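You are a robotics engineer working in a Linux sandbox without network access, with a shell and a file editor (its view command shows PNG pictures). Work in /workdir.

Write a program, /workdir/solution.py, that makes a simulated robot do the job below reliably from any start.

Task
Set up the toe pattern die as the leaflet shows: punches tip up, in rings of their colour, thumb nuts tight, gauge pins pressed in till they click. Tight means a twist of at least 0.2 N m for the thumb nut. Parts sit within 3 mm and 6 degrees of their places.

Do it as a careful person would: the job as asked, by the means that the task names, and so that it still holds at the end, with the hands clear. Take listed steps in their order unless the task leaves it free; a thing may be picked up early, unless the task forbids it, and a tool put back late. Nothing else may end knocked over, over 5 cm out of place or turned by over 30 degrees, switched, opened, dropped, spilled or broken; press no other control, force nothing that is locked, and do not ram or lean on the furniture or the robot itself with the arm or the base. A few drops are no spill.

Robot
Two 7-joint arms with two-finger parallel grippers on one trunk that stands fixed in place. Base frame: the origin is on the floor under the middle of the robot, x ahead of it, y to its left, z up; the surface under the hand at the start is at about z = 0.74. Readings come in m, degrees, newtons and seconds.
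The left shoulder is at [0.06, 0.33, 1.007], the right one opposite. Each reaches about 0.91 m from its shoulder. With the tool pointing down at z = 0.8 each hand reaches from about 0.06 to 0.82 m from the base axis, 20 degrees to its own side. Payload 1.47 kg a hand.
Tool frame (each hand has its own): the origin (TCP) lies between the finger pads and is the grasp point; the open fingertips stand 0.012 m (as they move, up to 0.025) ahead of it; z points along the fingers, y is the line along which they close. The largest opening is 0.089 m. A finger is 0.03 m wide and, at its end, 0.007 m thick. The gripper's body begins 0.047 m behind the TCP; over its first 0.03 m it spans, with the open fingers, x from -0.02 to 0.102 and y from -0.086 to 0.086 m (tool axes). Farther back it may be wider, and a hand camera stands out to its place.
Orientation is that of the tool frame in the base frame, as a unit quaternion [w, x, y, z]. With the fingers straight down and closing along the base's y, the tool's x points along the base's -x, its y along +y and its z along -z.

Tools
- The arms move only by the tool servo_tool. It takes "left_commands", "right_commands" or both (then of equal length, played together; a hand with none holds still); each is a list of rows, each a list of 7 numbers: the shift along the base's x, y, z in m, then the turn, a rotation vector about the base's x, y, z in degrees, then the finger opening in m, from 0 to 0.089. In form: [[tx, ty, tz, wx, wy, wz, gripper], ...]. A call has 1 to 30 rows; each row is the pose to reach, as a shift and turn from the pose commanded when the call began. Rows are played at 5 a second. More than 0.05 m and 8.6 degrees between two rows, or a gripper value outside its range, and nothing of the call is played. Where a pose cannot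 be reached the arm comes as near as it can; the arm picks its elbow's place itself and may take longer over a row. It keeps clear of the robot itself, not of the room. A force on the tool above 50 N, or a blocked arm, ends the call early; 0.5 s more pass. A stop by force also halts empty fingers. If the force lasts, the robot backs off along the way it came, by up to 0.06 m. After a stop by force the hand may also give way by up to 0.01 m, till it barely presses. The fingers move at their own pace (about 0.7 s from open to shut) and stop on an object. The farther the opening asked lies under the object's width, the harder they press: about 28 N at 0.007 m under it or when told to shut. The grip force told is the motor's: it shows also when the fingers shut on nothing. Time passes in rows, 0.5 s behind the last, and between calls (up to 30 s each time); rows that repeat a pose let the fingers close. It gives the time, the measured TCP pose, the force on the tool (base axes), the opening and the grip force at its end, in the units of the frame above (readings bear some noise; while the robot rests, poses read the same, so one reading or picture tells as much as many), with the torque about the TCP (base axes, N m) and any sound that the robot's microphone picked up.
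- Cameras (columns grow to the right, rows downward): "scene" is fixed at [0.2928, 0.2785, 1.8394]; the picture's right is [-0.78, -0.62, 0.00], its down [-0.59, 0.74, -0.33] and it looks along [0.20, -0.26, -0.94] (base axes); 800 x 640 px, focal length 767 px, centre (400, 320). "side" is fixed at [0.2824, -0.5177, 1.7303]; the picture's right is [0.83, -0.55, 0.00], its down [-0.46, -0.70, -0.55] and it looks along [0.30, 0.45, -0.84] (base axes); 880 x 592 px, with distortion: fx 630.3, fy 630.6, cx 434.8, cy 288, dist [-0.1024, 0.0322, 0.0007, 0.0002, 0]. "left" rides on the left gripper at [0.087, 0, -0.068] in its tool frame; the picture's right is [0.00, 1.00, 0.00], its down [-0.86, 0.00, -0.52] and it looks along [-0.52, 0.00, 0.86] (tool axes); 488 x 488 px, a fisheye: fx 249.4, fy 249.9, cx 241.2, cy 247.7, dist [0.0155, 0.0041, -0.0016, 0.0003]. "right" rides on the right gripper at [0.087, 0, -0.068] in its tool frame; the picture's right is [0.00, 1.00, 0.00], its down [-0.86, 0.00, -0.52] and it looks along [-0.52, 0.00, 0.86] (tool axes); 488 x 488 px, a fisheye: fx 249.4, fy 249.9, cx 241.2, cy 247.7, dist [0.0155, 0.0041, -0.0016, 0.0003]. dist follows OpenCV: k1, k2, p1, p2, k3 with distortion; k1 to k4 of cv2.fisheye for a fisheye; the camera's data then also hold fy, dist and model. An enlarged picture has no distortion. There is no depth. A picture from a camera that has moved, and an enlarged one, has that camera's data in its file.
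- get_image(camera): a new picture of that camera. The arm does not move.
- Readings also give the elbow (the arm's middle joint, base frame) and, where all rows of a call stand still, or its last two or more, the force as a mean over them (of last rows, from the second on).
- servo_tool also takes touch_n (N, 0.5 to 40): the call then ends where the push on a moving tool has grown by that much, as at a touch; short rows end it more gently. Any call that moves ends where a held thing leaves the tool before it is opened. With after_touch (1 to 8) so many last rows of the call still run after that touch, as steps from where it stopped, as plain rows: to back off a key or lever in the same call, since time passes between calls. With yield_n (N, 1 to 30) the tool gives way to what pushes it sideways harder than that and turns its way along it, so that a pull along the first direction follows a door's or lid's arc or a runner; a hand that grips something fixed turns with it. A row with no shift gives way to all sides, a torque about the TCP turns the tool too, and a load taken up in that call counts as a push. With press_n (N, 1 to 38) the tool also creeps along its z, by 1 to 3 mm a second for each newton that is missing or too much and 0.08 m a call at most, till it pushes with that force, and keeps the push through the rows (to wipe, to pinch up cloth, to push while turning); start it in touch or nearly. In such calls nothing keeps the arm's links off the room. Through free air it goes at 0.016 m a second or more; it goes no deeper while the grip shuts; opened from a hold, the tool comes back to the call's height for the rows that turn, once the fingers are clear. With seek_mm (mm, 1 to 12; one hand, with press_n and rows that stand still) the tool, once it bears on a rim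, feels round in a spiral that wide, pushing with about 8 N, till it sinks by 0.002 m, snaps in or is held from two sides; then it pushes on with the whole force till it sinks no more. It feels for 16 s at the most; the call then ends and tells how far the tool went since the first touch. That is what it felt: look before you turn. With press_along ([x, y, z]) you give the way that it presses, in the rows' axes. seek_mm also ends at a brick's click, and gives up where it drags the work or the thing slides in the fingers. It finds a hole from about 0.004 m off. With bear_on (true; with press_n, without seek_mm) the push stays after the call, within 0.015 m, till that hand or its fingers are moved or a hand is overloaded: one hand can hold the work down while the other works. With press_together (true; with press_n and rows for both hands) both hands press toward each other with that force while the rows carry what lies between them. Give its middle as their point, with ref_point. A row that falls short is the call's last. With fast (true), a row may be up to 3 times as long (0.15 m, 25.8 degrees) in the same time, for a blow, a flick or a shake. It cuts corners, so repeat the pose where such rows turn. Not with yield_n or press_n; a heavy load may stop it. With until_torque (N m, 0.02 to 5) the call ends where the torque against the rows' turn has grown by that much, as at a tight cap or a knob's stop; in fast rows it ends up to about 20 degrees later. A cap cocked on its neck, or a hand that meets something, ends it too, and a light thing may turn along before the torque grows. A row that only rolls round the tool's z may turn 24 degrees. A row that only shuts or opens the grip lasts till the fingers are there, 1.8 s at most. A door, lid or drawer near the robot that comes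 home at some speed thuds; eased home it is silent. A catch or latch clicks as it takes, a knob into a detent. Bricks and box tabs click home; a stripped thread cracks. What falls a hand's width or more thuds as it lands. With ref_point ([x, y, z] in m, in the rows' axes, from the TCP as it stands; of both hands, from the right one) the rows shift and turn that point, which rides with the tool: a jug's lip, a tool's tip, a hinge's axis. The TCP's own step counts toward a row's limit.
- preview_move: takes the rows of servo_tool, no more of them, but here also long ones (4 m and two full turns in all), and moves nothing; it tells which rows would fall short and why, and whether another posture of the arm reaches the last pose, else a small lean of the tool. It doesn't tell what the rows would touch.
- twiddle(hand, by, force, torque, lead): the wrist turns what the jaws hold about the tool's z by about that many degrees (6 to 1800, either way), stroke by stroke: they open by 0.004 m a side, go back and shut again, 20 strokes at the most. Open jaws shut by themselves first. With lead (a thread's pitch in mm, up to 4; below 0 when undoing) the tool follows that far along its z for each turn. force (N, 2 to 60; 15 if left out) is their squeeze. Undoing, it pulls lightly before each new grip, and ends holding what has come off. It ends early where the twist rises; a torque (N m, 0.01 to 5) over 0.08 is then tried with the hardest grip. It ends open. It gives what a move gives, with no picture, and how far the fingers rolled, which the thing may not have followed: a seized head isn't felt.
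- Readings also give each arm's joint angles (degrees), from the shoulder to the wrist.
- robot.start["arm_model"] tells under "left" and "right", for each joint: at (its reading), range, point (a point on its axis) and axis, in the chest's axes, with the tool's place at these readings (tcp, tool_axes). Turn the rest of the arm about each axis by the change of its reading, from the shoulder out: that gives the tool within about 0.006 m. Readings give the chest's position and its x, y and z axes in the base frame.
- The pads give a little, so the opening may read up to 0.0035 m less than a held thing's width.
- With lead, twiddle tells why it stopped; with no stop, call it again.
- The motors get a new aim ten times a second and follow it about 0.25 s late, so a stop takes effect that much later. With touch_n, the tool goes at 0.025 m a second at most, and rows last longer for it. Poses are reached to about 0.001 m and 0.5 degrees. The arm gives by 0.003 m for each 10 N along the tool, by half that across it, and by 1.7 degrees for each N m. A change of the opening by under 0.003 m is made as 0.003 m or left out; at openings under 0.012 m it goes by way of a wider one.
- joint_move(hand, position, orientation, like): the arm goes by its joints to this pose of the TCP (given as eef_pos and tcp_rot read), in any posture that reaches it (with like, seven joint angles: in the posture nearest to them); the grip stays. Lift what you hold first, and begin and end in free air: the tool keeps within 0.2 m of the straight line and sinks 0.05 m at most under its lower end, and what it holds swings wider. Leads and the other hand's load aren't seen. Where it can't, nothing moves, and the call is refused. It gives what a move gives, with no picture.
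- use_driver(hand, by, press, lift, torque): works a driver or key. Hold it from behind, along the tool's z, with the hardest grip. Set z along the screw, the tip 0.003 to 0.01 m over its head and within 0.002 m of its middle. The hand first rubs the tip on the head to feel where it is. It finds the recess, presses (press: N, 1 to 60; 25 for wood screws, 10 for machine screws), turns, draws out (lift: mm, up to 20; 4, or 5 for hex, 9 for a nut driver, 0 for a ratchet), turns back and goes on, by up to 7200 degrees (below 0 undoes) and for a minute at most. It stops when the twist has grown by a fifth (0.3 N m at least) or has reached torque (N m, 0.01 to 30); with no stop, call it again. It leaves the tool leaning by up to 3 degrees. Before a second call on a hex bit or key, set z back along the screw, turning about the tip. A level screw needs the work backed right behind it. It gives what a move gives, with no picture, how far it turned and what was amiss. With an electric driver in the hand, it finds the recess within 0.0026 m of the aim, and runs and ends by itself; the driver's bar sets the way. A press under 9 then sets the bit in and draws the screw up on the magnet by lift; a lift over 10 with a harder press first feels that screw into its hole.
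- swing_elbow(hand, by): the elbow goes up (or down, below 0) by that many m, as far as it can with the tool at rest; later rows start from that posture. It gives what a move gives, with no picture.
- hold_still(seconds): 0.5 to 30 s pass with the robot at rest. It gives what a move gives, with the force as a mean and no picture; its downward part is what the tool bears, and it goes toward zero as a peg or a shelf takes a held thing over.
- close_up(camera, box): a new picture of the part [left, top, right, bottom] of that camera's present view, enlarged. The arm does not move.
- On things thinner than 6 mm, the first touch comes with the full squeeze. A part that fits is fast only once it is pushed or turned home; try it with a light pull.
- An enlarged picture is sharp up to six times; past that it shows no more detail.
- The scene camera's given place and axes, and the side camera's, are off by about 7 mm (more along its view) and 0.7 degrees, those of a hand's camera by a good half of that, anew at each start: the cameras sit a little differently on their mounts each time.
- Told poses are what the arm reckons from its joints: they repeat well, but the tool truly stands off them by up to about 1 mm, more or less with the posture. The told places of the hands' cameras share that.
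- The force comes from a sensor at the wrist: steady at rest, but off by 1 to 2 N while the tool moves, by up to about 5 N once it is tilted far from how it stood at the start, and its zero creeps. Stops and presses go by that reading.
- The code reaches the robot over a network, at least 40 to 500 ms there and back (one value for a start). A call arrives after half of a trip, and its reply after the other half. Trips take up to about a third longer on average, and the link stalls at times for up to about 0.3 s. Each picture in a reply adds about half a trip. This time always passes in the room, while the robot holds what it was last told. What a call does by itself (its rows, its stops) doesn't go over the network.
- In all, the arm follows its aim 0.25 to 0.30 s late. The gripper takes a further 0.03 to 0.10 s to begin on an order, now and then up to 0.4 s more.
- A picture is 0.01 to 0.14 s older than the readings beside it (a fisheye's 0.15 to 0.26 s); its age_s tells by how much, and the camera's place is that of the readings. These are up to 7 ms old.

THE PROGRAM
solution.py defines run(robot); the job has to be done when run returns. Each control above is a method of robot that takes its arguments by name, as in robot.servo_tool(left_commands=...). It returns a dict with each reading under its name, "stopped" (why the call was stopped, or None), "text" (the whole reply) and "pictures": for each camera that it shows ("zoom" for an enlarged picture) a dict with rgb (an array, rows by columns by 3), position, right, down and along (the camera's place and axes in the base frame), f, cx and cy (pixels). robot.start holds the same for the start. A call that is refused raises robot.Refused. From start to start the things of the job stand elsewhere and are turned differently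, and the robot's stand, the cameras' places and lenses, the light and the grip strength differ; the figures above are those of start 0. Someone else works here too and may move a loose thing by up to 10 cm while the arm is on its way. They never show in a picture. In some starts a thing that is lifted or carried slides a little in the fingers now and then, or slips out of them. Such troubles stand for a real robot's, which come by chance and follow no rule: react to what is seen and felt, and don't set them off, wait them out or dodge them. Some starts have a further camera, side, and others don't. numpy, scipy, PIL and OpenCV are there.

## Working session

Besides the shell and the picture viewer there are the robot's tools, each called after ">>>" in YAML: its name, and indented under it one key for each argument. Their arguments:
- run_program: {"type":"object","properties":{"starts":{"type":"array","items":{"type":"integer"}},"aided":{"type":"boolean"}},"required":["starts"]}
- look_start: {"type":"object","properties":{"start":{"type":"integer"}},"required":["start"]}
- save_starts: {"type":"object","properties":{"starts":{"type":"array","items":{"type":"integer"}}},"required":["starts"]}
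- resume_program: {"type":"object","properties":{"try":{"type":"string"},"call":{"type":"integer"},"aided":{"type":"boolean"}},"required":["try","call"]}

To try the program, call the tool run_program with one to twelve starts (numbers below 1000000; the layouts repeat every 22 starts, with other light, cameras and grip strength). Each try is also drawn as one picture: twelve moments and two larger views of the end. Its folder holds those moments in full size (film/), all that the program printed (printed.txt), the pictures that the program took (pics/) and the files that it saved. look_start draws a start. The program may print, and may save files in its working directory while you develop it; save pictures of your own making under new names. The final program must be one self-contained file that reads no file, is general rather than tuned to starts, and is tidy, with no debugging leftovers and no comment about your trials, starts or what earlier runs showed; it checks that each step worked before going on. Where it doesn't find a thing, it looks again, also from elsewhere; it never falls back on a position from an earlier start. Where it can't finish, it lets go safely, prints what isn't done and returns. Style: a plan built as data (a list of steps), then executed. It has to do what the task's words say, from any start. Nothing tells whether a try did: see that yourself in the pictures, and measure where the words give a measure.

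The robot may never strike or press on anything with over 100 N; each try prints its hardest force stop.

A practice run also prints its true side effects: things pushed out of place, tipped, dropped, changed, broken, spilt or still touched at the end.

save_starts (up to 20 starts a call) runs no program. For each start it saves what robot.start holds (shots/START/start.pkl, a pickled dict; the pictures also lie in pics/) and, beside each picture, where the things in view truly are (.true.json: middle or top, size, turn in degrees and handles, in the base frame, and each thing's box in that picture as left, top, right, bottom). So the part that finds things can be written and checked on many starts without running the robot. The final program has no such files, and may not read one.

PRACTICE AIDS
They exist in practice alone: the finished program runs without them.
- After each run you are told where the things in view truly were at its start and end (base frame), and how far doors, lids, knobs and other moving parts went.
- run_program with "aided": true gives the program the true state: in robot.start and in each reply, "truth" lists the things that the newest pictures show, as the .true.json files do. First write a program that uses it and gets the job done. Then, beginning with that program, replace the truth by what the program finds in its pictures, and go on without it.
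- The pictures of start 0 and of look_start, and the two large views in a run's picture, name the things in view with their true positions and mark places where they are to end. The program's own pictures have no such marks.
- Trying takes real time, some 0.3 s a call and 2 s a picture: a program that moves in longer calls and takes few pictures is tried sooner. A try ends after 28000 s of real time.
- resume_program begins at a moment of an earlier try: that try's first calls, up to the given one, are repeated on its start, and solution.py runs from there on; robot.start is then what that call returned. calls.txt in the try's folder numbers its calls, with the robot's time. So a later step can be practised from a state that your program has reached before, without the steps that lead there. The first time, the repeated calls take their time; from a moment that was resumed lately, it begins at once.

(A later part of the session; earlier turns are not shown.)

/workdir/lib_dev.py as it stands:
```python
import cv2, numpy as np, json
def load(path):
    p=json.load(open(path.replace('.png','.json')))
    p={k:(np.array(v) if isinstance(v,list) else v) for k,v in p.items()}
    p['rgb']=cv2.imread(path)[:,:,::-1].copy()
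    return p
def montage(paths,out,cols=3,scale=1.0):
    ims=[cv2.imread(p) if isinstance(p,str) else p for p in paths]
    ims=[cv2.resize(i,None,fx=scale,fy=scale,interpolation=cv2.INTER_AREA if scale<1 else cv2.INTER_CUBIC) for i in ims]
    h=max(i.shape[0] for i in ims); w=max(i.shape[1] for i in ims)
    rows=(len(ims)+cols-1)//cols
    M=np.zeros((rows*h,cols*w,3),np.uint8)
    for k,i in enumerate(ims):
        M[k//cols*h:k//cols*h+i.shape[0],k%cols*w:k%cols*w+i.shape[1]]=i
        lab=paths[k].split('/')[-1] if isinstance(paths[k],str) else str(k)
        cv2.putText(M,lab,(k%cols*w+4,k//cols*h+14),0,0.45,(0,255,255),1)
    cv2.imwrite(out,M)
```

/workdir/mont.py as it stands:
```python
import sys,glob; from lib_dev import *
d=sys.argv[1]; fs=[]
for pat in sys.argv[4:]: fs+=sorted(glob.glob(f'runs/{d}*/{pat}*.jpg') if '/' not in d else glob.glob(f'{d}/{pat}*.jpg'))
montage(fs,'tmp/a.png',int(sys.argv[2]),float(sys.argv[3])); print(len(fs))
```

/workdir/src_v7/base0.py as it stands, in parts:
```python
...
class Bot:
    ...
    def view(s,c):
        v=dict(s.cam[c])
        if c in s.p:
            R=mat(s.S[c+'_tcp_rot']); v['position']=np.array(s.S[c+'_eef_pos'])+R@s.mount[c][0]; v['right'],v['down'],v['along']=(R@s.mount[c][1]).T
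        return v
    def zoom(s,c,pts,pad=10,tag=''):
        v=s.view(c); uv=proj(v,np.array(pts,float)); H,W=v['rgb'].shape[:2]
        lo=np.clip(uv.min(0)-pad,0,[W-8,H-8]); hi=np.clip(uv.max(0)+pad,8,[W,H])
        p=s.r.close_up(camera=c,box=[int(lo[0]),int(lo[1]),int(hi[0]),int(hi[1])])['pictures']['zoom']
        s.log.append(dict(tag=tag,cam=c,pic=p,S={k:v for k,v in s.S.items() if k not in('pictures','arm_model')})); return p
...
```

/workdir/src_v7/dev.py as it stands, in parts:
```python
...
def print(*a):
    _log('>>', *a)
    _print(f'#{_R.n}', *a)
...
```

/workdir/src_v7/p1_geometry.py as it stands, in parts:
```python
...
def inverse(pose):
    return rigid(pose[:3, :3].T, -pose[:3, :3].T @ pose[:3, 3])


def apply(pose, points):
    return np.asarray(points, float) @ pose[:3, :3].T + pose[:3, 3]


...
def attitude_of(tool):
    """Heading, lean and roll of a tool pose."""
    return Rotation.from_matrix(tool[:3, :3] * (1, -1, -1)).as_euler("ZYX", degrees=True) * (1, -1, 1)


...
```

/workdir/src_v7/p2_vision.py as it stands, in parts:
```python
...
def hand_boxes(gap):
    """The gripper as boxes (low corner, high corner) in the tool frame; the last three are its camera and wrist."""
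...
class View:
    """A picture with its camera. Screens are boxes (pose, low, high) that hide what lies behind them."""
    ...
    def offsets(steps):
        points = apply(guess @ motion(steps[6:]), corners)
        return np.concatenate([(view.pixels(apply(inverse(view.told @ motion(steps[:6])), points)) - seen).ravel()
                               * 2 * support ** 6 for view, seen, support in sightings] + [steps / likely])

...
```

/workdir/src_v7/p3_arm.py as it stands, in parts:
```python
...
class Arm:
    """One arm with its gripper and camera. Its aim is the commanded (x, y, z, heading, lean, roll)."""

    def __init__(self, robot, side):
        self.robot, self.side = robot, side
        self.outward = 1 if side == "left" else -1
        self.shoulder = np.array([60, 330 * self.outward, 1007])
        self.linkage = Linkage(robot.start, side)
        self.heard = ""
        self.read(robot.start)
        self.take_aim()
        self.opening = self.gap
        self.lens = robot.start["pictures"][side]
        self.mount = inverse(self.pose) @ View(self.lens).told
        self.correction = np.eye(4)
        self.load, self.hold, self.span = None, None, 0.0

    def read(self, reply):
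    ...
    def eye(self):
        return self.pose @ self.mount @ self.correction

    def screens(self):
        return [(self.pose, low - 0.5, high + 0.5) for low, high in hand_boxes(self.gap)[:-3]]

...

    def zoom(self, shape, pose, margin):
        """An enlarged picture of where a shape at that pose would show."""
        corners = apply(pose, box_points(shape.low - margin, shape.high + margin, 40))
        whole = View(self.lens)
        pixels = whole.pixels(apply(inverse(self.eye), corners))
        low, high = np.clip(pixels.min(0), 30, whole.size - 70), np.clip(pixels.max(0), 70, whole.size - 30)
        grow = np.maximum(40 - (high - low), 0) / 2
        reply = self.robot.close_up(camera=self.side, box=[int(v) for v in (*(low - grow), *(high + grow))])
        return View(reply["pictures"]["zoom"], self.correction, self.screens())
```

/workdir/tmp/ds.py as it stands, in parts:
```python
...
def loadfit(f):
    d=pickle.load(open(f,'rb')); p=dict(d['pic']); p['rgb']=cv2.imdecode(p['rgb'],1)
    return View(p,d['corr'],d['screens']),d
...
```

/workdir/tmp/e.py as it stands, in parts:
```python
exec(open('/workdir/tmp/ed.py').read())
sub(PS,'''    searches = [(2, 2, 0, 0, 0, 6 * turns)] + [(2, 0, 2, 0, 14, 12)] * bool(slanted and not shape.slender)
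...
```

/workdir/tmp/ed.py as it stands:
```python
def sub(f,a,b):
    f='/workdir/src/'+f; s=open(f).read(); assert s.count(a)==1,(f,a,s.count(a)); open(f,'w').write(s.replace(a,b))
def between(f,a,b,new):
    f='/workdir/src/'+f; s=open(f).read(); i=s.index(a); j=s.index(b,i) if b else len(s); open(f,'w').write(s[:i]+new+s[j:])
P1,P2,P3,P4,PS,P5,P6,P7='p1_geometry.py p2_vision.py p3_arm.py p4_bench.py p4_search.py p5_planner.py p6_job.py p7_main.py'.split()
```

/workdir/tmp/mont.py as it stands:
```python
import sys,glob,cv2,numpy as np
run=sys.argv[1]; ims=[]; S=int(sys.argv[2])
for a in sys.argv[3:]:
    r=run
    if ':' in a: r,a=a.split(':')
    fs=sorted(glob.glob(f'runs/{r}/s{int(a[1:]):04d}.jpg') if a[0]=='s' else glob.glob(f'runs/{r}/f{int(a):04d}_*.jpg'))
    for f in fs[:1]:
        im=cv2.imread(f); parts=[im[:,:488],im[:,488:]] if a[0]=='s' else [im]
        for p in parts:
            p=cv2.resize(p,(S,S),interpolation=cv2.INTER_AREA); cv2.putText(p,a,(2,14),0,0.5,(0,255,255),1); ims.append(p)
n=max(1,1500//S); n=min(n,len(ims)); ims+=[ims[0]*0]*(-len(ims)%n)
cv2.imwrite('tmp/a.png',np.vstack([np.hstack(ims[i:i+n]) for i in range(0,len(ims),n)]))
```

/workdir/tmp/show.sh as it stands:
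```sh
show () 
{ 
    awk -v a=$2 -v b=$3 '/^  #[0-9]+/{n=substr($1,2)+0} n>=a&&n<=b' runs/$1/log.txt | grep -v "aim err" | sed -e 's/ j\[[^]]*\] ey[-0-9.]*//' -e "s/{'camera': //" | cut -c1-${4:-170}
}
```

```bash
cd /workdir; . tmp/show.sh; show 036_start2050 105 136 200 | grep -v "servo r [0-9]*  p"; echo ------; show 036_start2051 180 212 200 | grep -v "servo r [0-9]*  p"
```

```text
  #107 close_up 'right', 'box': [184, 189, 286, 316]}
    f0107_096_large_punch sup 0.71/118 at [617.8, -58.53, 763.96] yaw 29.94 d [-0.08, -0.03, -0.4, -0.16, -0.5, -0.0]
==== state 03 at call 107, real 200 s, cpu 24 s
  -- choose medium punch at [515.5, -241.2, 744.9] right att [10.0, -0.0, -0.0] gap 8/20 cost 3.5  cpu 0.1
  #110 close_up 'right', 'box': [178, 46, 458, 353]}
    f0110_097_block sup 0.94/141 at [548.82, -324.07, 740.1] yaw -4.56 d [-0.13, 0.09, 0.24, -0.18, -0.09, 0.01]
  #111 close_up 'right', 'box': [211, 211, 269, 301]}
    f0111_098_large_punch sup 0.51/127 at [516.49, -240.9, 744.94] yaw -4.56 d [1.16, 0.34, -0.16, -0.04, -0.01, 0.0]
    f0111_099_medium_punch sup 0.90/131 at [515.64, -241.07, 744.95] yaw -4.56 d [0.32, 0.1, -0.15, -0.1, -0.24, 0.0]
    f0111_100_small_punch sup 0.34/137 at [514.73, -241.22, 745.17] yaw -4.56 d [-0.57, -0.12, 0.07, -0.08, -0.06, -0.0]
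  #113 t259 servo r 6 {'touch_n': 5} p[520.2, -240.0, 792.6] g19.6 F[0.2, -0.2, -0.4] 
  #118 close_up 'right', 'box': [174, 228, 299, 386]}
    f0118_101_medium_punch sup 0.68/111 at [636.29, -57.0, 804.37] yaw 15.08 d [1.4, 2.41, 0.17, 1.03, -2.14, 0.01]
  #119 close_up 'right', 'box': [82, 182, 387, 337]}
    f0119_102_punch_holder sup 0.99/391 at [617.57, -58.47, 764.18] yaw -0.05 d [0.51, 1.25, 0.18, -0.07, 0.04, -0.15]
  -- let_down target [636.57, -58.49, 764.16] drop 0.0 att [14.9, -2.2, -1.2] hold [-3.65, -2.44, 47.93, -177.06, -23.3, 3.07]
  #120 t275 servo r 5 {'touch_n': 6} p[642.3, -58.6, 833.9] g7.9 F[0.4, -0.4, -0.6] 
  #122 t279 servo r 10 {'touch_n': 5} p[643.0, -58.2, 829.5] g7.9 F[0.1, -0.3, -0.1] ["stopped in row 5 (right hand): the force on the tool changed by as much as was asked; the commanded pose now lies
  #124 t283 servo r 10 {'touch_n': 5} p[642.0, -58.5, 829.6] g7.9 F[0.5, -0.3, -0.3] ["stopped in row 5 (right hand): the force on the tool changed by as much as was asked; the commanded pose now lies
  #126 t286 servo r 10 {'touch_n': 5} p[643.6, -58.0, 829.5] g7.9 F[0.2, -0.1, 0.2] ["stopped in row 5 (right hand): the force on the tool changed by as much as was asked; the commanded pose now lies 
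  #128 t290 servo r 10 {'touch_n': 5} p[641.9, -57.3, 829.3] g7.9 F[0.6, -0.4, -0.1] ["stopped in row 5 (right hand): the force on the tool changed by as much as was asked; the commanded pose now lies
  #130 t294 servo r 10 {'touch_n': 5} p[643.7, -59.2, 829.3] g7.9 F[0.3, -0.4, 0.1] ["stopped in row 5 (right hand): the force on the tool changed by as much as was asked; the commanded pose now lies 
  #132 t298 servo r 10 {'touch_n': 5} p[641.1, -58.7, 829.1] g7.9 F[0.1, -0.3, -0.2] ["stopped in row 5 (right hand): the force on the tool changed by as much as was asked; the commanded pose now lies
  #134 t302 servo r 10 {'touch_n': 5} p[645.0, -57.4, 828.5] g7.9 F[0.7, -0.2, 0.3] ["stopped in row 5 (right hand): the force on the tool changed by as much as was asked; the commanded pose now lies 
  #136 close_up 'right', 'box': [170, 225, 295, 385]}
    f0136_103_medium_punch sup 0.44/110 at [636.32, -60.55, 802.64] yaw -14.57 d [0.09, -0.29, -1.56, -0.76, -0.08, -0.0]
------
  #180 close_up 'right', 'box': [196, 199, 291, 321]}
    f0180_124_medium_punch sup 0.75/124 at [665.37, -48.14, 763.78] yaw 29.72 d [0.24, 0.31, -0.44, -0.01, -0.54, 0.0]
==== state 07 at call 180, real 285 s, cpu 27 s
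  -- choose small punch at [580.3, -339.8, 745.1] right att [-0.0, 7.0, -0.0] gap 8/20 cost 9.2  cpu 0.5
  #183 close_up 'right', 'box': [30, 76, 394, 341]}
    f0183_125_block sup 0.92/140 at [621.0, -300.39, 740.09] yaw -0.20 d [0.56, -0.39, -0.02, 0.07, 0.01, 0.02]
  #184 close_up 'right', 'box': [220, 229, 268, 303]}
    f0184_126_large_punch sup 0.28/126 at [583.55, -340.36, 744.94] yaw -0.20 d [2.69, -0.11, -0.15, -0.04, -0.01, 0.0]
    f0184_127_medium_punch sup 0.43/134 at [582.24, -340.27, 744.97] yaw -0.20 d [1.38, -0.02, -0.13, 0.06, -0.03, 0.0]
    f0184_128_small_punch sup 0.94/140 at [580.95, -340.26, 745.08] yaw -0.20 d [0.09, -0.01, -0.01, 0.09, -0.1, -0.0]
  #186 t339 servo r 6 {'touch_n': 5} p[580.3, -340.4, 793.4] g19.6 F[0.2, 0.0, -0.2] 
  #191 close_up 'right', 'box': [186, 237, 304, 384]}
    f0191_129_small_punch sup 0.84/140 at [665.35, 46.66, 802.72] yaw 89.68 d [-0.04, 1.13, -1.47, 0.38, -0.54, 0.0]
  #192 close_up 'right', 'box': [182, 186, 304, 404]}
    f0192_130_punch_holder sup 0.89/115 at [665.06, -10.1, 764.4] yaw -0.21 d [-1.22, 0.55, 0.4, 0.09, 0.03, 0.06]
  -- let_down target [665.27, 46.9, 764.48] drop 0.0 att [89.9, 6.4, -0.5] hold [-4.26, -1.21, 47.95, -179.15, -0.18, -9.95]
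  #193 t357 servo r 5 {'touch_n': 6} p[666.5, 45.7, 835.1] g8.0 F[-0.1, -0.3, -0.8] 
  #195 t360 servo r 10 {'touch_n': 5} p[666.3, 45.1, 812.8] g8.0 F[0.1, -0.1, -0.6] 
  #198 close_up 'right', 'box': [196, 212, 289, 327]}
    f0198_131_small_punch sup 0.84/136 at [665.1, 46.84, 763.58] yaw 89.79 d [-0.06, 0.17, -0.9, 0.05, -0.26, 0.0]
==== state 08 at call 198, real 310 s, cpu 28 s
  -- choose small punch at [581.0, -300.2, 745.1] right att [-0.0, -0.0, -0.0] gap 8/20 cost 6.9  cpu 0.6
  #201 close_up 'right', 'box': [30, 66, 458, 334]}
    f0201_132_block sup 0.90/144 at [620.73, -300.71, 740.1] yaw -0.25 d [-0.27, -0.32, 0.01, -0.03, -0.0, -0.05]
  #202 close_up 'right', 'box': [219, 217, 267, 297]}
    f0202_133_large_punch sup 0.29/126 at [582.81, -300.52, 744.94] yaw -0.25 d [2.08, 0.03, -0.15, 0.12, -0.02, 0.0]
    f0202_134_medium_punch sup 0.33/130 at [583.36, -300.55, 744.93] yaw -0.25 d [2.63, -0.0, -0.16, 0.12, 0.02, -0.0]
    f0202_135_small_punch sup 0.89/138 at [580.79, -300.49, 745.11] yaw -0.25 d [0.06, 0.04, 0.01, 0.08, -0.17, 0.0]
  #204 t373 servo r 6 {'touch_n': 5} p[581.0, -300.6, 793.1] g19.6 F[0.2, 0.0, -0.4] 
  #209 close_up 'right', 'box': [185, 229, 304, 382]}
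    f0209_136_small_punch sup 0.67/138 at [663.59, -66.66, 802.52] yaw -90.32 d [-0.75, -2.98, -1.8, -1.52, 0.61, -0.0]
  #210 close_up 'right', 'box': [179, 172, 309, 385]}
    f0210_137_punch_holder sup 0.83/124 at [665.27, -10.45, 764.32] yaw -0.26 d [-1.01, 0.21, 0.32, 0.04, -0.04, 0.01]
  -- let_down target [665.01, -67.45, 764.27] drop 0.0 att [-90.2, 0.6, 1.4] hold [0.31, 2.84, 48.0, 178.67, 0.04, 1.05]
  #211 t388 servo r 5 {'touch_n': 6} p[667.1, -66.7, 834.3] g8.0 F[0.3, 0.0, -0.7] 
```

```bash
cd /workdir; python3 tmp/mont.py 036_start2050 490 118 136 154 036_start2051:191 036_start2051:209 036_start2051:228
```

```text
(no output)
```

View /workdir/tmp/a.png

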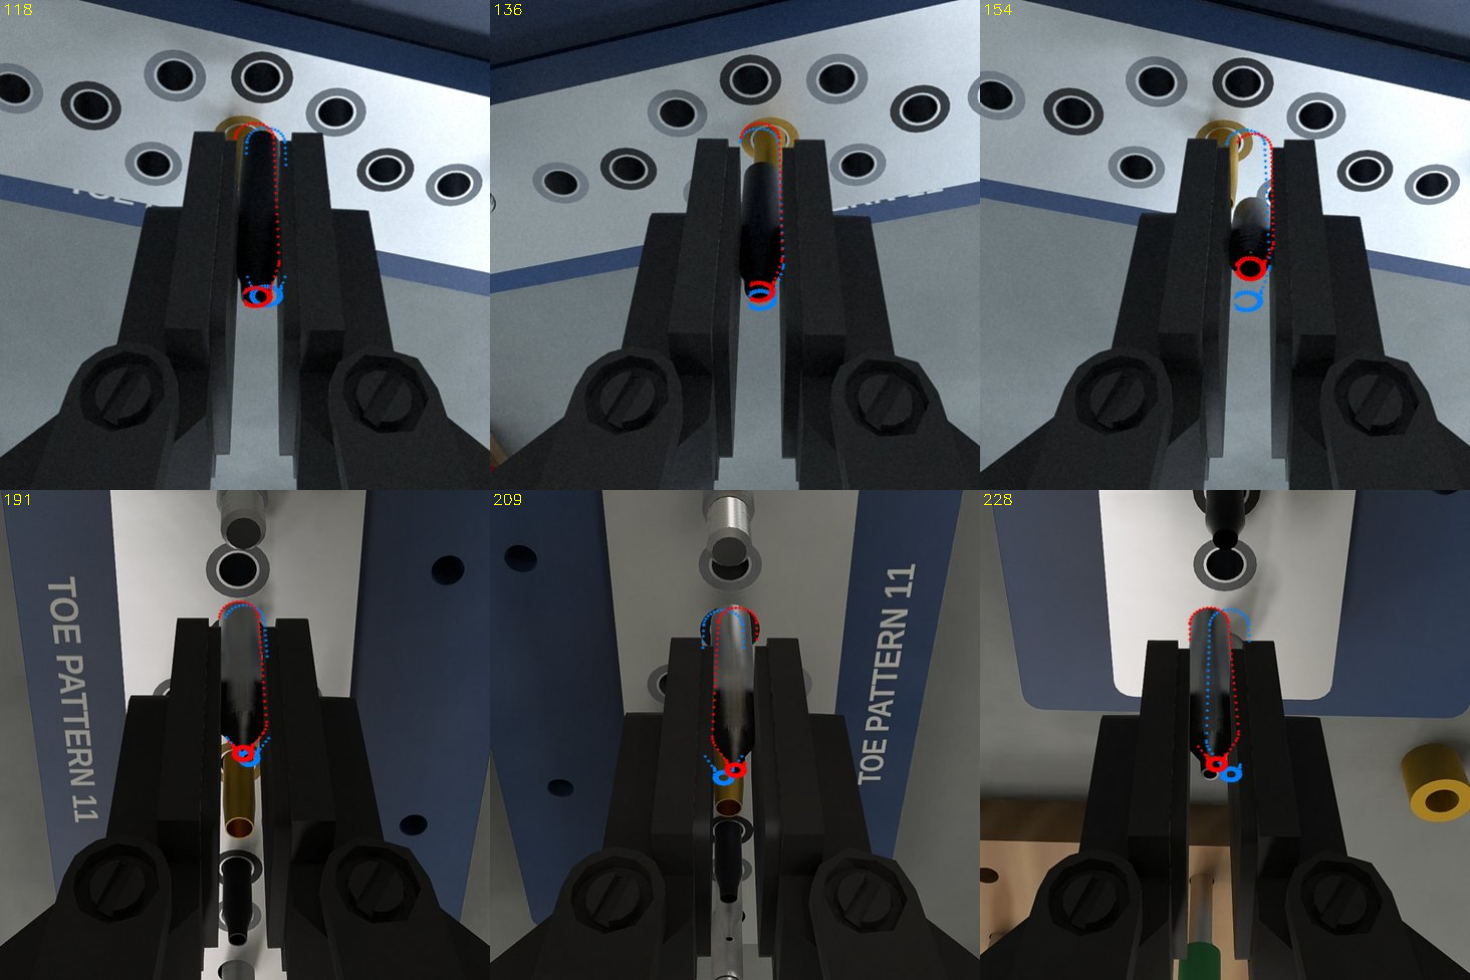

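```bash
cd /workdir; . tmp/show.sh; awk '/^  #[0-9]+/{n=substr($1,2)+0} n>=205&&n<=209' runs/036_start2051/log.txt | cut -c1-200; cat > tmp/q.py <<'E'
exec(open('tmp/ds.py').read())
import re
for f in ['036_start2051/f0191','036_start2051/f0209','036_start2051/f0228','036_start2050/f0118','036_start2050/f0136']:
    v,d=loadfit(glob.glob(f'runs/{f}*.pkl')[0])
    tool=d['screens'][0][0]
    print(f, np.round(tool[:3,3],2), 'cam in tool', np.round((inverse(tool)@v.told)[:3,3],2), np.round(Rotation.from_matrix((inverse(tool)@v.told)[:3,:3]).as_rotvec(degrees=True),2), v.picture.get('age_s'), [k for k in v.picture if k!='rgb'])
E
python3 tmp/q.py
```

```text
  #205 t374 servo r 3  p[580.9, -300.6, 793.1] g8.0 F[0.2, 0.1, -0.4] j[0, 23, 2, 116, -1, 39, 4] ey-0.33 
  #206 t376 servo r 3  p[580.9, -300.5, 814.7] g8.0 F[-0.1, 0.0, -1.0] j[0, 21, 2, 116, -1, 42, 4] ey-0.33 
      aim err [0.3, 0.1, -0.5, 0.0, 0.1, -0.2]
  #207 t383 servo r 30  p[647.7, -119.5, 855.4] g8.0 F[0.4, -0.2, -0.5] j[23, 36, -5, 84, 3, 59, 87] ey-0.25 
  #208 t386 servo r 13  p[666.7, -67.8, 852.3] g8.0 F[0.2, 0.0, -0.7] j[28, 45, -8, 70, 6, 64, 110] ey-0.22 
      aim err [0.5, 0.1, 0.3, -0.1, -0.1, -0.0]
  #209 close_up {'camera': 'right', 'box': [185, 229, 304, 382]}
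    f0209_136_small_punch sup 0.67/138 at [663.59, -66.66, 802.52] yaw -90.32 d [-0.75, -2.98, -1.8, -1.52, 0.61, -0.0]
036_start2051/f0191 [666.5  45.9 852.3] cam in tool [ 86.36  -1.16 -68.52] [-24.47 -24.42  87.5 ] 0.198 ['position', 'right', 'down', 'along', 'f', 'cx', 'cy', 'age_s']
036_start2051/f0209 [666.7 -67.8 852.3] cam in tool [ 86.71   1.5  -68.02] [-24.54 -24.35  87.58] 0.181 ['position', 'right', 'down', 'along', 'f', 'cx', 'cy', 'age_s']
036_start2051/f0228 [664.8 -68.9 852.1] cam in tool [ 86.48  -1.26 -68.36] [-24.3  -24.43  87.55] 0.199 ['position', 'right', 'down', 'along', 'f', 'cx', 'cy', 'age_s']
036_start2050/f0118 [640.6 -58.4 852.1] cam in tool [ 87.18  -1.13 -68.52] [-24.39 -24.25  87.67] 0.169 ['position', 'right', 'down', 'along', 'f', 'cx', 'cy', 'age_s']
036_start2050/f0136 [641.2 -63.1 852. ] cam in tool [ 86.68  -1.4  -68.27] [-24.38 -24.35  87.59] 0.159 ['position', 'right', 'down', 'along', 'f', 'cx', 'cy', 'age_s']
```

```bash
cd /workdir; cat > tmp/q.py <<'E'
exec(open('tmp/ds.py').read())
import re
for run in sys.argv[1:]:
    log=open(f'runs/{run}/log.txt').read()
    side={int(a):b for a,b in re.findall(r"#(\d+) close_up \{'camera': '(\w+)'",log)}
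    for s in ('left','right'):
        A=[];B=[];N=[]
        seen=set()
        for f in sorted(glob.glob(f'runs/{run}/f*.pkl')):
            n=int(f.split('/')[-1][1:5])
            if n in seen or side.get(n)!=s: continue
            seen.add(n)
            d=pickle.load(open(f,'rb'))
            if not d['screens']: continue
            tool=d['screens'][0][0]; cam=1000*np.array(d['pic']['position'])
            A.append(np.hstack([tool[:3,:3],np.eye(3)])); B.append(cam-tool[:3,3]); N.append((n,tool))
        if len(A)<5: continue
        x=np.linalg.lstsq(np.vstack(A),np.concatenate(B),rcond=None)[0]
        res=np.array([b-a@x for a,b in zip(A,B)])
        x0=np.linalg.lstsq(np.vstack(A)[:,:3],np.concatenate(B),rcond=None)[0]
        res0=np.array([b-a[:,:3]@x0 for a,b in zip(A,B)])
        print(run,s,len(A),np.round(x,2),'res',np.round(res.std(0),2),'res0',np.round(res0.std(0),2), np.round(x0,2))
        if run==sys.argv[1] and s=='right':
            for (n,t),a,b in list(zip(N,A,B))[:40]: print(n,np.round(t[:3,3]),np.round(attitude_of(t)),np.round(b-a[:,:3]@(87,0,-68),2))
E
python3 tmp/q.py 036_start2051 036_start2050 036_start2052 036_start2053
```

```text
036_start2051 left 24 [ 8.667e+01 -8.000e-02 -6.792e+01  8.000e-01 -7.000e-02 -7.000e-02] res [0.16 0.14 0.19] res0 [0.2  0.36 0.21] [ 87.    -0.69 -67.83]
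036_start2051 right 134 [ 8.659e+01  5.000e-02 -6.751e+01 -1.230e+00 -2.500e-01  9.500e-01] res [0.2  0.21 0.16] res0 [0.45 0.47 0.26] [ 8.567e+01  1.000e-02 -6.852e+01]
26 [657. -15. 925.] [-73.  -0.   0.] [-1.37  0.35  0.41]
30 [ 460. -330. 1040.] [ 0. 30. -0.] [-1.21 -0.27  0.58]
31 [ 460. -330. 1040.] [ 0. 30. -0.] [-1.21 -0.27  0.58]
32 [ 460. -330. 1040.] [ 0. 30. -0.] [-1.21 -0.27  0.58]
33 [ 460. -330. 1040.] [ 0. 30. -0.] [-1.21 -0.27  0.58]
35 [ 626. -300.  889.] [-0. -0.  0.] [-1.3  -0.12  0.6 ]
36 [ 626. -300.  889.] [-0. -0.  0.] [-1.4  -0.02  0.6 ]
37 [ 626. -300.  889.] [-0. -0.  0.] [-1.4  -0.02  0.7 ]
38 [ 626. -300.  889.] [-0. -0.  0.] [-1.4  -0.12  0.6 ]
39 [ 626. -300.  889.] [-0. -0.  0.] [-1.4  -0.02  0.6 ]
40 [ 626. -300.  889.] [-0. -0.  0.] [-1.4  -0.02  0.6 ]
41 [ 626. -300.  889.] [-0. -0.  0.] [-1.4  -0.02  0.6 ]
42 [ 626. -300.  889.] [-0. -0.  0.] [-1.4  -0.12  0.6 ]
43 [ 626. -300.  889.] [-0. -0.  0.] [-1.4  -0.12  0.6 ]
44 [ 626. -300.  889.] [-0. -0.  0.] [-1.4  -0.12  0.6 ]
45 [ 626. -300.  889.] [-0. -0.  0.] [-1.4  -0.12  0.6 ]
46 [ 626. -300.  889.] [-0. -0.  0.] [-1.4  -0.12  0.6 ]
47 [ 626. -300.  889.] [-0. -0.  0.] [-1.4  -0.12  0.6 ]
48 [ 626. -300.  889.] [-0. -0.  0.] [-1.4  -0.02  0.6 ]
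49 [ 626. -300.  889.] [-0. -0.  0.] [-1.4  -0.02  0.6 ]
50 [ 626. -300.  889.] [-0. -0.  0.] [-1.4  -0.02  0.6 ]
89 [ 621. -300.  838.] [-0.  0. -0.] [-1.36 -0.26  0.43]
90 [ 621. -300.  838.] [-0.  0. -0.] [-1.46 -0.36  0.53]
97 [666. -10. 852.] [30. -0.  0.] [-1.6  -0.64  0.77]
98 [666. -10. 852.] [30. -0.  0.] [-1.6  -0.74  0.77]
104 [667. -11. 858.] [30.  0.  0.] [-1.47 -0.33  0.49]
107 [ 585. -219.  839.] [15.  2. -0.] [-1.34 -0.39  0.43]
108 [ 585. -219.  839.] [15.  2. -0.] [-1.34 -0.39  0.53]
115 [690. -10. 852.] [15.  2. -0.] [-1.6  -0.47  0.76]
116 [690. -10. 852.] [15.  2. -0.] [-1.6  -0.47  0.76]
124 [688.  -9. 858.] [15.  2. -0.] [-1.77 -0.24  0.32]
127 [ 575. -380.  838.] [-0. -0. -0.] [-1.77 -0.14  0.45]
128 [ 575. -380.  838.] [-0. -0. -0.] [-1.77 -0.14  0.45]
135 [643. -13. 852.] [29. -0.  0.] [-1.94 -0.47  0.62]
136 [643. -13. 852.] [29. -0.  0.] [-1.94 -0.47  0.62]
144 [641. -14. 858.] [29.  0. -1.] [-1.07 -0.41  0.28]
147 [ 620. -340.  839.] [-0.  2. -0.] [-1.4  -0.3   0.31]
148 [ 620. -340.  839.] [-0.  2. -0.] [-1.3  -0.3   0.51]
155 [666.  27. 853.] [30.  2.  0.] [-1.65 -0.51  0.48]
156 [666.  27. 853.] [30.  2.  0.] [-1.65 -0.51  0.48]
036_start2050 left 21 [ 8.650e+01  2.000e-02 -6.746e+01 -6.600e-01 -6.600e-01  3.100e-01] res [0.13 0.18 0.22] res0 [0.3  0.4  0.23] [ 86.97   0.45 -67.8 ]
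036_start2050 right 148 [ 8.660e+01  4.000e-02 -6.771e+01  3.800e-01  1.100e+00  7.300e-01] res [0.16 0.21 0.2 ] res0 [0.51 0.27 0.21] [ 87.15  -0.8  -68.43]
036_start2052 left 17 [ 8.653e+01 -1.000e-02 -6.785e+01  7.400e-01  1.400e-01  4.000e-02] res [0.16 0.12 0.11] res0 [0.26 0.3  0.11] [ 86.42  -0.41 -67.82]
036_start2052 right 131 [ 8.665e+01  2.000e-02 -6.797e+01 -9.900e-01 -4.500e-01  3.300e-01] res [0.16 0.2  0.18] res0 [0.36 0.43 0.21] [ 85.78   0.23 -68.31]
036_start2053 left 17 [ 86.35   0.   -67.27   0.52   0.57   0.49] res [0.11 0.13 0.14] res0 [0.29 0.28 0.18] [ 86.21  -0.32 -67.77]
036_start2053 right 162 [ 8.650e+01  4.000e-02 -6.785e+01 -4.200e-01 -9.100e-01  4.500e-01] res [0.14 0.18 0.23] res0 [0.39 0.29 0.27] [ 86.09   0.77 -68.31]
```

```bash
cd /workdir; cat > tmp/q.py <<'E'
exec(open('tmp/ds.py').read())
import re,os
np.set_printoptions(suppress=True)
M=[]
for run in sorted(glob.glob('runs/0*_start*')):
    st=int(run.split('start')[1])
    if not os.path.exists(f'shots/{st}/start.pkl') or not os.path.exists(run+'/log.txt'): continue
    S=pickle.load(open(f'shots/{st}/start.pkl','rb'))
    log=open(f'{run}/log.txt').read()
    side={int(a):b for a,b in re.findall(r"#(\d+) close_up \{'camera': '(\w+)'",log)}
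    for s in ('left','right'):
        A=[];B=[];seen=set()
        for f in sorted(glob.glob(f'{run}/f*.pkl')):
            n=int(f.split('/')[-1][1:5])
            if n in seen or side.get(n)!=s: continue
            seen.add(n)
            d=pickle.load(open(f,'rb'))
            if not d.get('screens'): continue
            tool=d['screens'][0][0]; cam=1000*np.array(d['pic']['position'])
            A.append(np.hstack([tool[:3,:3],np.eye(3)])); B.append(cam-tool[:3,3])
        if len(A)<15: continue
        x=np.linalg.lstsq(np.vstack(A),np.concatenate(B),rcond=None)[0]; M.append(x[:3])
        m=np.array([86.55,0,-67.8])
        c=np.mean([b-a[:,:3]@m for a,b in zip(A,B)],0)
        w,xx,y,z=S[s+'_tcp_rot']; R=Rotation.from_quat([xx,y,z,w]).as_matrix()
        c0=1000*(np.array(S['pictures'][s]['position'])-S[s+'_eef_pos'])-R@m
        am=S['arm_model'][s]
        ch=np.transpose(S['chest axes'])@np.array(am['tcp'])+S['chest position']
        print(run[5:],s,len(A),'m',np.round(x[:3],2),'c',np.round(c,2),'start',np.round(c0,2), 'model tcp - eef',np.round(1000*(ch-S[s+'_eef_pos']),1))
print(np.median(M,0))
E
python3 tmp/q.py | tail -32
```

```text
012_start0 right 57 m [ 86.5    0.03 -68.36] c [0.64 0.81 0.58] start [0.51 0.83 0.53] model tcp - eef [ 0.   0.1 -0. ]
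013_start0 right 18 m [ 86.36  -0.09 -67.22] c [0.72 0.74 0.52] start [0.51 0.83 0.53] model tcp - eef [ 0.   0.1 -0. ]
016_start0 right 18 m [ 86.53  -0.05 -67.55] c [0.8  0.85 0.5 ] start [0.51 0.83 0.53] model tcp - eef [ 0.   0.1 -0. ]
016_start7 right 33 m [ 85.55   0.07 -66.29] c [-0.07  0.71 -1.38] start [ 1.35  1.1  -1.5 ] model tcp - eef [-0.3  0.2 -0.3]
018_start0 left 16 m [ 86.52  -0.11 -67.59] c [-0.73 -0.33 -0.08] start [-0.55 -0.23  0.1 ] model tcp - eef [ 0.1  0.2 -0. ]
018_start0 right 69 m [ 86.52  -0.02 -67.62] c [0.69 0.77 0.5 ] start [0.51 0.83 0.53] model tcp - eef [ 0.   0.1 -0. ]
018_start11 left 17 m [ 86.23  -0.03 -66.41] c [-0.01 -0.76  0.04] start [-0.39 -0.86  0.03] model tcp - eef [-0.1 -0.2  0.1]
018_start11 right 70 m [ 86.41   0.04 -67.2 ] c [-0.2   1.02  0.55] start [-0.49  0.86  0.43] model tcp - eef [ 0.1 -0.3  0. ]
018_start15 left 36 m [ 86.6   -0.08 -67.28] c [-0.44  0.49 -0.02] start [-0.45  0.6  -0.  ] model tcp - eef [ 0.   0.1 -0. ]
018_start15 right 121 m [ 86.56  -0.06 -67.82] c [ 0.89 -0.35  0.48] start [ 0.55 -0.5   0.3 ] model tcp - eef [-0.2 -0.1 -0. ]
018_start16 left 16 m [ 86.25   0.   -67.1 ] c [ 0.6  -0.17  0.08] start [0.79 0.   0.07] model tcp - eef [-0.1 -0.1  0. ]
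018_start16 right 217 m [ 86.55   0.02 -67.79] c [-0.76 -0.12  0.38] start [-0.71  0.27  0.47] model tcp - eef [-0.1 -0.1 -0.1]
018_start17 left 15 m [ 86.54   0.06 -67.94] c [-0.82 -0.08  0.02] start [-0.85  0.03  0.  ] model tcp - eef [-0.2  0.1 -0.2]
018_start17 right 70 m [ 86.5    0.06 -67.56] c [0.97 0.5  0.57] start [0.89 0.36 0.47] model tcp - eef [-0.2 -0.1 -0. ]
018_start3 left 17 m [ 86.39   0.03 -67.53] c [0.56 0.38 0.  ] start [ 0.65  0.5  -0.2 ] model tcp - eef [ 0.3  0.1 -0.2]
018_start3 right 73 m [ 86.38   0.02 -67.58] c [-0.46 -0.79  0.5 ] start [-0.15 -1.01  0.3 ] model tcp - eef [ 0.1 -0.1 -0.2]
019_start15 right 18 m [ 86.45   0.03 -68.02] c [ 0.82 -0.29  0.58] start [ 0.55 -0.5   0.3 ] model tcp - eef [-0.2 -0.1 -0. ]
020_start23 left 32 m [ 86.62  -0.06 -67.53] c [-0.02 -0.7  -0.06] start [ 0.05 -0.5   0.2 ] model tcp - eef [0.  0.2 0.2]
020_start23 right 97 m [ 86.47   0.02 -67.82] c [-0.38  0.73  0.48] start [-0.25  0.8   0.3 ] model tcp - eef [0.2 0.1 0.2]
020_start25 left 28 m [ 86.51   0.02 -67.78] c [ 0.34 -0.79  0.1 ] start [ 0.35 -0.7  -0.2 ] model tcp - eef [ 0.1 -0.1 -0.1]
020_start25 right 68 m [ 86.55   0.08 -67.62] c [-0.73  0.7   0.6 ] start [-0.85  0.36  0.2 ] model tcp - eef [ 0.  -0.3 -0.1]
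020_start27 right 135 m [ 86.5    0.01 -67.49] c [-0.14 -1.05  0.62] start [-0.55 -1.07  0.5 ] model tcp - eef [-0.1  0.   0. ]
020_start30 left 15 m [ 86.2    0.12 -44.55] c [-0.7   0.71 -0.64] start [ 0.29  0.5  -1.03] model tcp - eef [ 0.1  0.  -0.3]
020_start30 right 91 m [ 86.53  -0.05 -67.36] c [ 0.84 -0.12  0.44] start [ 0.75 -0.1   0.2 ] model tcp - eef [-0.1  0.  -0.3]
[ 86.50452185   0.01961114 -67.55425528]
```

```bash
cd /workdir; ls shots/0 shots/0/pics | head -20; python3 -c "
import json;print(json.load(open('shots/0/pics/000_scene.true.json'))[:3] if isinstance(json.load(open('shots/0/pics/000_scene.true.json')),list) else str(json.load(open('shots/0/pics/000_scene.true.json')))[:1200])"; grep -n "_die " runs/020_start23/log.txt | head -20 | cut -c1-150
```

```text
shots/0:
pics
start.pkl

shots/0/pics:
000_left.json
000_left.png
000_left.true.json
000_right.json
000_right.png
000_right.true.json
000_scene.json
000_scene.png
000_scene.true.json
000_side.json
000_side.png
000_side.true.json
{'time_s': 0.0, 'things': [{'name': 'backing plate', 'centre': [0.619, 0.324, 0.762], 'size': [0.196, 0.056, 0.004], 'yaw': -63.0, 'tilt': 0, 'foot_top_z': [0.76, 0.764], 'box': [158, 394, 236, 538]}, {'name': 'punch holder', 'centre': [0.699, 0.365, 0.769], 'size': [0.196, 0.056, 0.018], 'yaw': -63.0, 'tilt': 0, 'foot_top_z': [0.76, 0.778], 'box': [91, 379, 176, 524]}, {'name': 'stripper plate', 'centre': [0.539, 0.283, 0.763], 'size': [0.196, 0.056, 0.006], 'yaw': -63.0, 'tilt': 0, 'foot_top_z': [0.76, 0.766], 'box': [221, 406, 296, 553]}, {'name': 'large punch', 'centre': [0.57, -0.307, 0.765], 'size': [0.008, 0.008, 0.04], 'yaw': -90.0, 'tilt': 0, 'foot_top_z': [0.745, 0.785], 'box': [490, 168, 497, 181]}, {'name': 'medium punch', 'centre': [0.53, -0.227, 0.765],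 'size': [0.008, 0.008, 0.04], 'yaw': -90.0, 'tilt': 0, 'foot_top_z': [0.745, 0.785], 'box': [480, 218, 487, 230]}, {'name': 'medium punch', 'centre': [0.57, -0.347, 0.765], 'size': [0.008, 0.008, 0.04], 'yaw': -90.0, 'tilt': 0, 'foot_top_z': [0.745, 0.785], 'box': [504, 152, 511, 164]}, {'name': 'medium punch', 'centre': [0.61, -0.267, 0.765], 'size': [0.008, 0.008, 0.04], 'yaw': -90.0, 'tilt': 0, 'foot_top_z': [0.745,
12:    f0009_001_die sup 0.92/188 at [677.9, -60.31, 733.86] yaw -0.71 d [5.9, 3.69, -6.14, -0.82, 0.73, -0.71]
13:    f0009_002_die sup 0.68/188 at [672.88, -51.09, 740.45] yaw -0.25 d [0.88, -17.09, 0.45, -0.09, 0.01, -0.25]
14:    f0009_003_die sup 0.58/188 at [676.9, -79.66, 736.54] yaw 0.02 d [4.9, 14.34, -3.46, -0.08, 0.64, 0.02]
29:    f0018_004_die sup 0.97/188 at [676.44, -61.39, 739.65] yaw -0.16 d [-1.45, -1.09, -0.35, 0.02, 0.29, 0.55]
30:    f0018_005_die sup 0.98/188 at [674.66, -58.77, 740.28] yaw -0.20 d [-3.26, 1.51, 0.28, -0.27, -0.18, 0.51]
31:    f0018_006_die sup 0.98/188 at [672.92, -61.23, 740.65] yaw -0.18 d [-4.97, -0.98, 0.65, 0.13, -0.27, 0.54]
32:    f0018_007_die sup 0.99/188 at [674.68, -58.83, 740.15] yaw -0.33 d [-3.25, 1.44, 0.15, -0.36, -0.52, 0.38]
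33:    f0018_008_die sup 0.97/188 at [674.58, -61.02, 739.46] yaw -0.16 d [-0.07, -0.18, -0.54, 0.08, 0.09, 0.05]
34:    f0018_009_die sup 0.98/188 at [674.65, -60.66, 739.85] yaw -0.20 d [-0.0, 0.18, -0.15, -0.07, -0.08, 0.02]
35:    f0018_010_die sup 0.98/188 at [674.8, -60.92, 740.23] yaw -0.17 d [0.15, -0.08, 0.23, 0.0, -0.08, 0.05]
36:    f0018_011_die sup 0.99/188 at [674.64, -60.64, 740.18] yaw -0.28 d [-0.0, 0.2, 0.18, -0.18, -0.41, -0.07]
51:    f0027_012_die sup 0.99/188 at [675.74, -59.09, 733.9] yaw -0.33 d [1.09, 1.75, -6.1, 0.15, 0.52, -0.12]
52:    f0027_013_die sup 0.96/188 at [673.21, -58.19, 733.73] yaw -0.33 d [-1.45, 2.65, -6.27, -0.76, 0.21, -0.12]
53:    f0027_014_die sup 0.93/188 at [672.47, -60.84, 734.68] yaw -0.27 d [-2.18, -0.01, -5.32, 0.26, -0.47, -0.06]
54:    f0027_015_die sup 0.97/188 at [675.0, -57.65, 734.59] yaw -0.54 d [0.34, 3.19, -5.41, -0.57, 0.04, -0.33]
55:    f0027_016_die sup 0.99/188 at [674.06, -59.68, 740.01] yaw -0.35 d [0.0, 0.03, 0.01, 0.02, 0.01, 0.01]
56:    f0027_017_die sup 0.95/188 at [674.07, -59.7, 739.67] yaw -0.34 d [0.01, 0.02, -0.33, -0.23, 0.18, 0.01]
57:    f0027_018_die sup 0.93/188 at [673.85, -59.71, 740.37] yaw -0.30 d [-0.21, 0.0, 0.37, 0.18, 0.05, 0.05]
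58:    f0027_019_die sup 0.97/188 at [674.07, -59.74, 739.99] yaw -0.39 d [0.02, -0.02, -0.01, -0.06, -0.01, -0.04]
169:    f0048_069_die sup 0.98/105 at [675.27, -60.52, 739.7] yaw -0.25 d [1.23, -0.81, -0.3, -0.09, -0.17, 0.1]
```

```bash
cd /workdir; cat > tmp/q.py <<'E'
exec(open('tmp/ds.py').read())
import re,os,json
np.set_printoptions(suppress=True)
done=set(); X=[]
for run in sorted(glob.glob('runs/0*_start*')):
    st=int(run.split('start')[1])
    if st in done or not os.path.exists(f'shots/{st}/start.pkl') or not os.path.exists(run+'/log.txt'): continue
    S=pickle.load(open(f'shots/{st}/start.pkl','rb'))
    log=open(f'{run}/log.txt').read()
    fits=re.findall(r"f00(\d\d)_\d+_die sup \S+ at \[([^\]]*)\]",log)
    by={}
    for n,p in fits: by.setdefault(n,[]).append([float(v) for v in p.split(',')])
    by=[np.mean(v[4:],0) for v in by.values() if len(v)==8]
    if len(by)!=2: continue
    done.add(st); cs=[]
    for s in ('left','right'):
        w,xx,y,z=S[s+'_tcp_rot']; R=Rotation.from_quat([xx,y,z,w]).as_matrix()
        cs.append(1000*(np.array(S['pictures'][s]['position'])-S[s+'_eef_pos'])-R@(86.5,0,-67.6))
    T=[t for f in glob.glob(f'shots/{st}/pics/*.true.json') for t in json.load(open(f))['things'] if 'die' in t['name']]
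    print(st,'die L-R',np.round(by[0]-by[1],2)[:2],'c L-R',np.round(cs[0]-cs[1],2)[:2],'cL',np.round(cs[0],1),'cR',np.round(cs[1],1), np.round(by[0],1),np.round(by[1],1), T[0]['centre'] if T else '')
    X.append(np.r_[(by[0]-by[1])[:2],(cs[0]-cs[1])[:2]])
X=np.array(X); print(np.polyfit(X[:,2:].ravel(),X[:,:2].ravel(),1))
E
python3 tmp/q.py | tail -32
```

```text
1 die L-R [-0.57  2.77] c L-R [0.16 1.84] cL [0.3 0.8 0.3] cR [ 0.1 -1.   0.8] [675.2 -59.6 739.9] [675.7 -62.4 740.1] 
10 die L-R [-2.47 -0.38] c L-R [-1.9 -0.2] cL [-0.9 -0.1  0.4] cR [1.  0.1 0.9] [673.3  40.3 740. ] [675.7  40.7 740.1] 
11 die L-R [0.7  0.32] c L-R [ 0.1  -1.72] cL [-0.4 -0.9  0.2] cR [-0.5  0.9  0.6] [724.   39.9 740. ] [723.3  39.6 740. ] 
13 die L-R [0.73 1.86] c L-R [0.6  1.47] cL [0.6 0.8 0.3] cR [-0.  -0.7  0.6] [624.6  90.6 740. ] [623.9  88.7 739.9] 
15 die L-R [-1.64  0.55] c L-R [-1.   1.1] cL [-0.5  0.6  0.2] cR [ 0.5 -0.5  0.5] [673.8 -10.1 740. ] [675.4 -10.6 740. ] 
16 die L-R [ 1.7 -0.3] c L-R [ 1.5  -0.27] cL [0.7 0.  0.3] cR [-0.8  0.3  0.7] [ 675.4 -109.8  740. ] [ 673.7 -109.5  740.1] 
17 die L-R [-3.56 -0.21] c L-R [-1.74 -0.33] cL [-0.9  0.   0.2] cR [0.8 0.4 0.7] [723.3 -10.6 740. ] [726.9 -10.4 739.9] 
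21 die L-R [ 1.49 -1.61] c L-R [ 1.6  -1.47] cL [ 0.6 -0.9  0.1] cR [-1.   0.6  0.6] [624.9 -11.2 740. ] [623.4  -9.6 740. ] 
3 die L-R [1.37 1.26] c L-R [0.8  1.51] cL [0.6 0.5 0. ] cR [-0.2 -1.   0.5] [675.1  40.5 740. ] [673.7  39.3 739.9] 
5 die L-R [-0.21 -0.63] c L-R [ 1.96 -0.14] cL [ 0.9 -0.2  0.3] cR [-1.1 -0.1  0.6] [674.9 -10.8 740. ] [675.1 -10.2 740.2] 
6 die L-R [ 1.03 -0.59] c L-R [ 1.64 -0.76] cL [ 0.8 -0.5  0.2] cR [-0.8  0.3  0.8] [ 624.7 -110.2  740. ] [ 623.6 -109.7  740. ] 
8 die L-R [-1.17 -1.33] c L-R [-1.14 -1.67] cL [-0.7 -0.4 -0.1] cR [0.4 1.3 0.6] [624.  -61.4 740. ] [625.2 -60.1 740. ] 
0 die L-R [-0.7   0.67] c L-R [-1.06 -1.05] cL [-0.6 -0.2  0.3] cR [0.5 0.8 0.7] [624.8  -9.9 740.1] [625.5 -10.6 740. ] 
23 die L-R [ 0.65 -1.1 ] c L-R [ 0.3 -1.3] cL [-0.  -0.5  0.4] cR [-0.3  0.8  0.5] [674.7 -60.8 739.9] [674.  -59.7 740. ] 
25 die L-R [ 0.62 -1.7 ] c L-R [ 1.2  -1.06] cL [ 0.3 -0.7 -0. ] cR [-0.9  0.4  0.4] [674.6  39.2 739.9] [674.   40.9 740. ] 
27 die L-R [0.58 2.1 ] c L-R [0.9  1.87] cL [0.3 0.8 0.2] cR [-0.6 -1.1  0.7] [675.1  -9.8 740. ] [674.5 -11.9 740.1] 
28 die L-R [ 1.31 -0.36] c L-R [ 1.96 -0.57] cL [ 0.9 -0.4  0. ] cR [-1.1  0.2  0.5] [ 624.6 -110.9  739.9] [ 623.3 -110.6  740. ] 
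30 die L-R [-1.26  0.09] c L-R [-0.46  0.6 ] cL [ 0.2  0.5 -0.8] cR [ 0.7 -0.1  0.4] [624.2 -60.  740. ] [625.5 -60.1 740. ] 
[ 0.89561869 -0.0803641 ]
```

```bash
cd /workdir; cat > tmp/q.py <<'E'
exec(open('tmp/ds.py').read())
import os
np.set_printoptions(suppress=True)
out=[]
for st in sorted(map(int,os.listdir('shots'))):
    S=pickle.load(open(f'shots/{st}/start.pkl','rb'))
    for s in ('left','right'):
        w,xx,y,z=S[s+'_tcp_rot']; R=Rotation.from_quat([xx,y,z,w]).as_matrix()
        out.append(1000*(np.array(S['pictures'][s]['position'])-S[s+'_eef_pos'])-R@(86.5,0,-67.6))
out=np.array(out); print(len(out),out.mean(0),out.std(0),abs(out).max(0)); print(np.round(np.hypot(out[:,0],out[:,1]),1))
print(S['pictures']['left']['position'],S['pictures']['left']['right'],type(S['pictures']['left']['position']))
E
python3 tmp/q.py
python3 - <<'E'
exec(open('/workdir/tmp/ed.py').read())
sub(P3,'''        self.lens = robot.start["pictures"][side]
        self.mount = inverse(self.pose) @ View(self.lens).told
        self.correction = np.eye(4)
''','''        self.correction, self.offsets = np.eye(4), []
        self.lens = self.view(robot.start["pictures"][side]).picture
        self.mount = inverse(self.pose) @ View(self.lens).told
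''')
sub(P3,'''    """One arm with its gripper and camera. Its aim is the commanded (x, y, z, heading, lean, roll)."""

''','''    """One arm with its gripper and camera. Its aim is the commanded (x, y, z, heading, lean, roll)."""

    CAMERA = (86.5, 0, -67.6)

''')
between(P3,'''    def screens(self):''','''    def zoom(self''','''    def view(self, picture):
        """A picture from the hand's camera, whose told place is brought into line with the tool's readings."""
        self.offsets.append(picture["position"] - apply(self.pose, self.CAMERA) / 1000)
        screens = [(self.pose, low - 0.5, high + 0.5) for low, high in hand_boxes(self.gap)[:-3]]
        return View(dict(picture, position=picture["position"] - np.median(self.offsets, axis=0)), self.correction, screens)

    def look(self):
        return self.view(self.robot.get_image(camera=self.side)["pictures"][self.side])

''')
sub(P3,'''        return View(reply["pictures"]["zoom"], self.correction, self.screens())''','''        return self.view(reply["pictures"]["zoom"])''')
E
grep -n "screens()" src/*.py
```

```text
64 [-0.00390167  0.03321413  0.36336637] [0.6643367  0.70761951 0.47601337] [1.6        1.37299983 1.7       ]
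[0.6 0.9 0.9 1.  0.8 1.  0.8 1.  1.1 1.2 0.9 1.1 1.  0.9 0.7 1.7 0.8 1.3
 0.9 1.9 0.9 1.  1.  1.  0.8 1.3 1.  0.7 1.1 1.4 0.8 0.7 0.7 0.8 0.9 0.9
 0.9 0.9 0.6 0.6 0.6 1.2 1.1 1.2 1.  1.2 0.5 0.9 0.4 0.8 0.8 1.  0.8 0.6
 0.9 1.2 0.9 1.1 0.7 1.1 0.6 0.7 0.7 1.2]
[0.2967 0.0826 1.1259] [0.0023 1.     0.0006] <class 'numpy.ndarray'>
```

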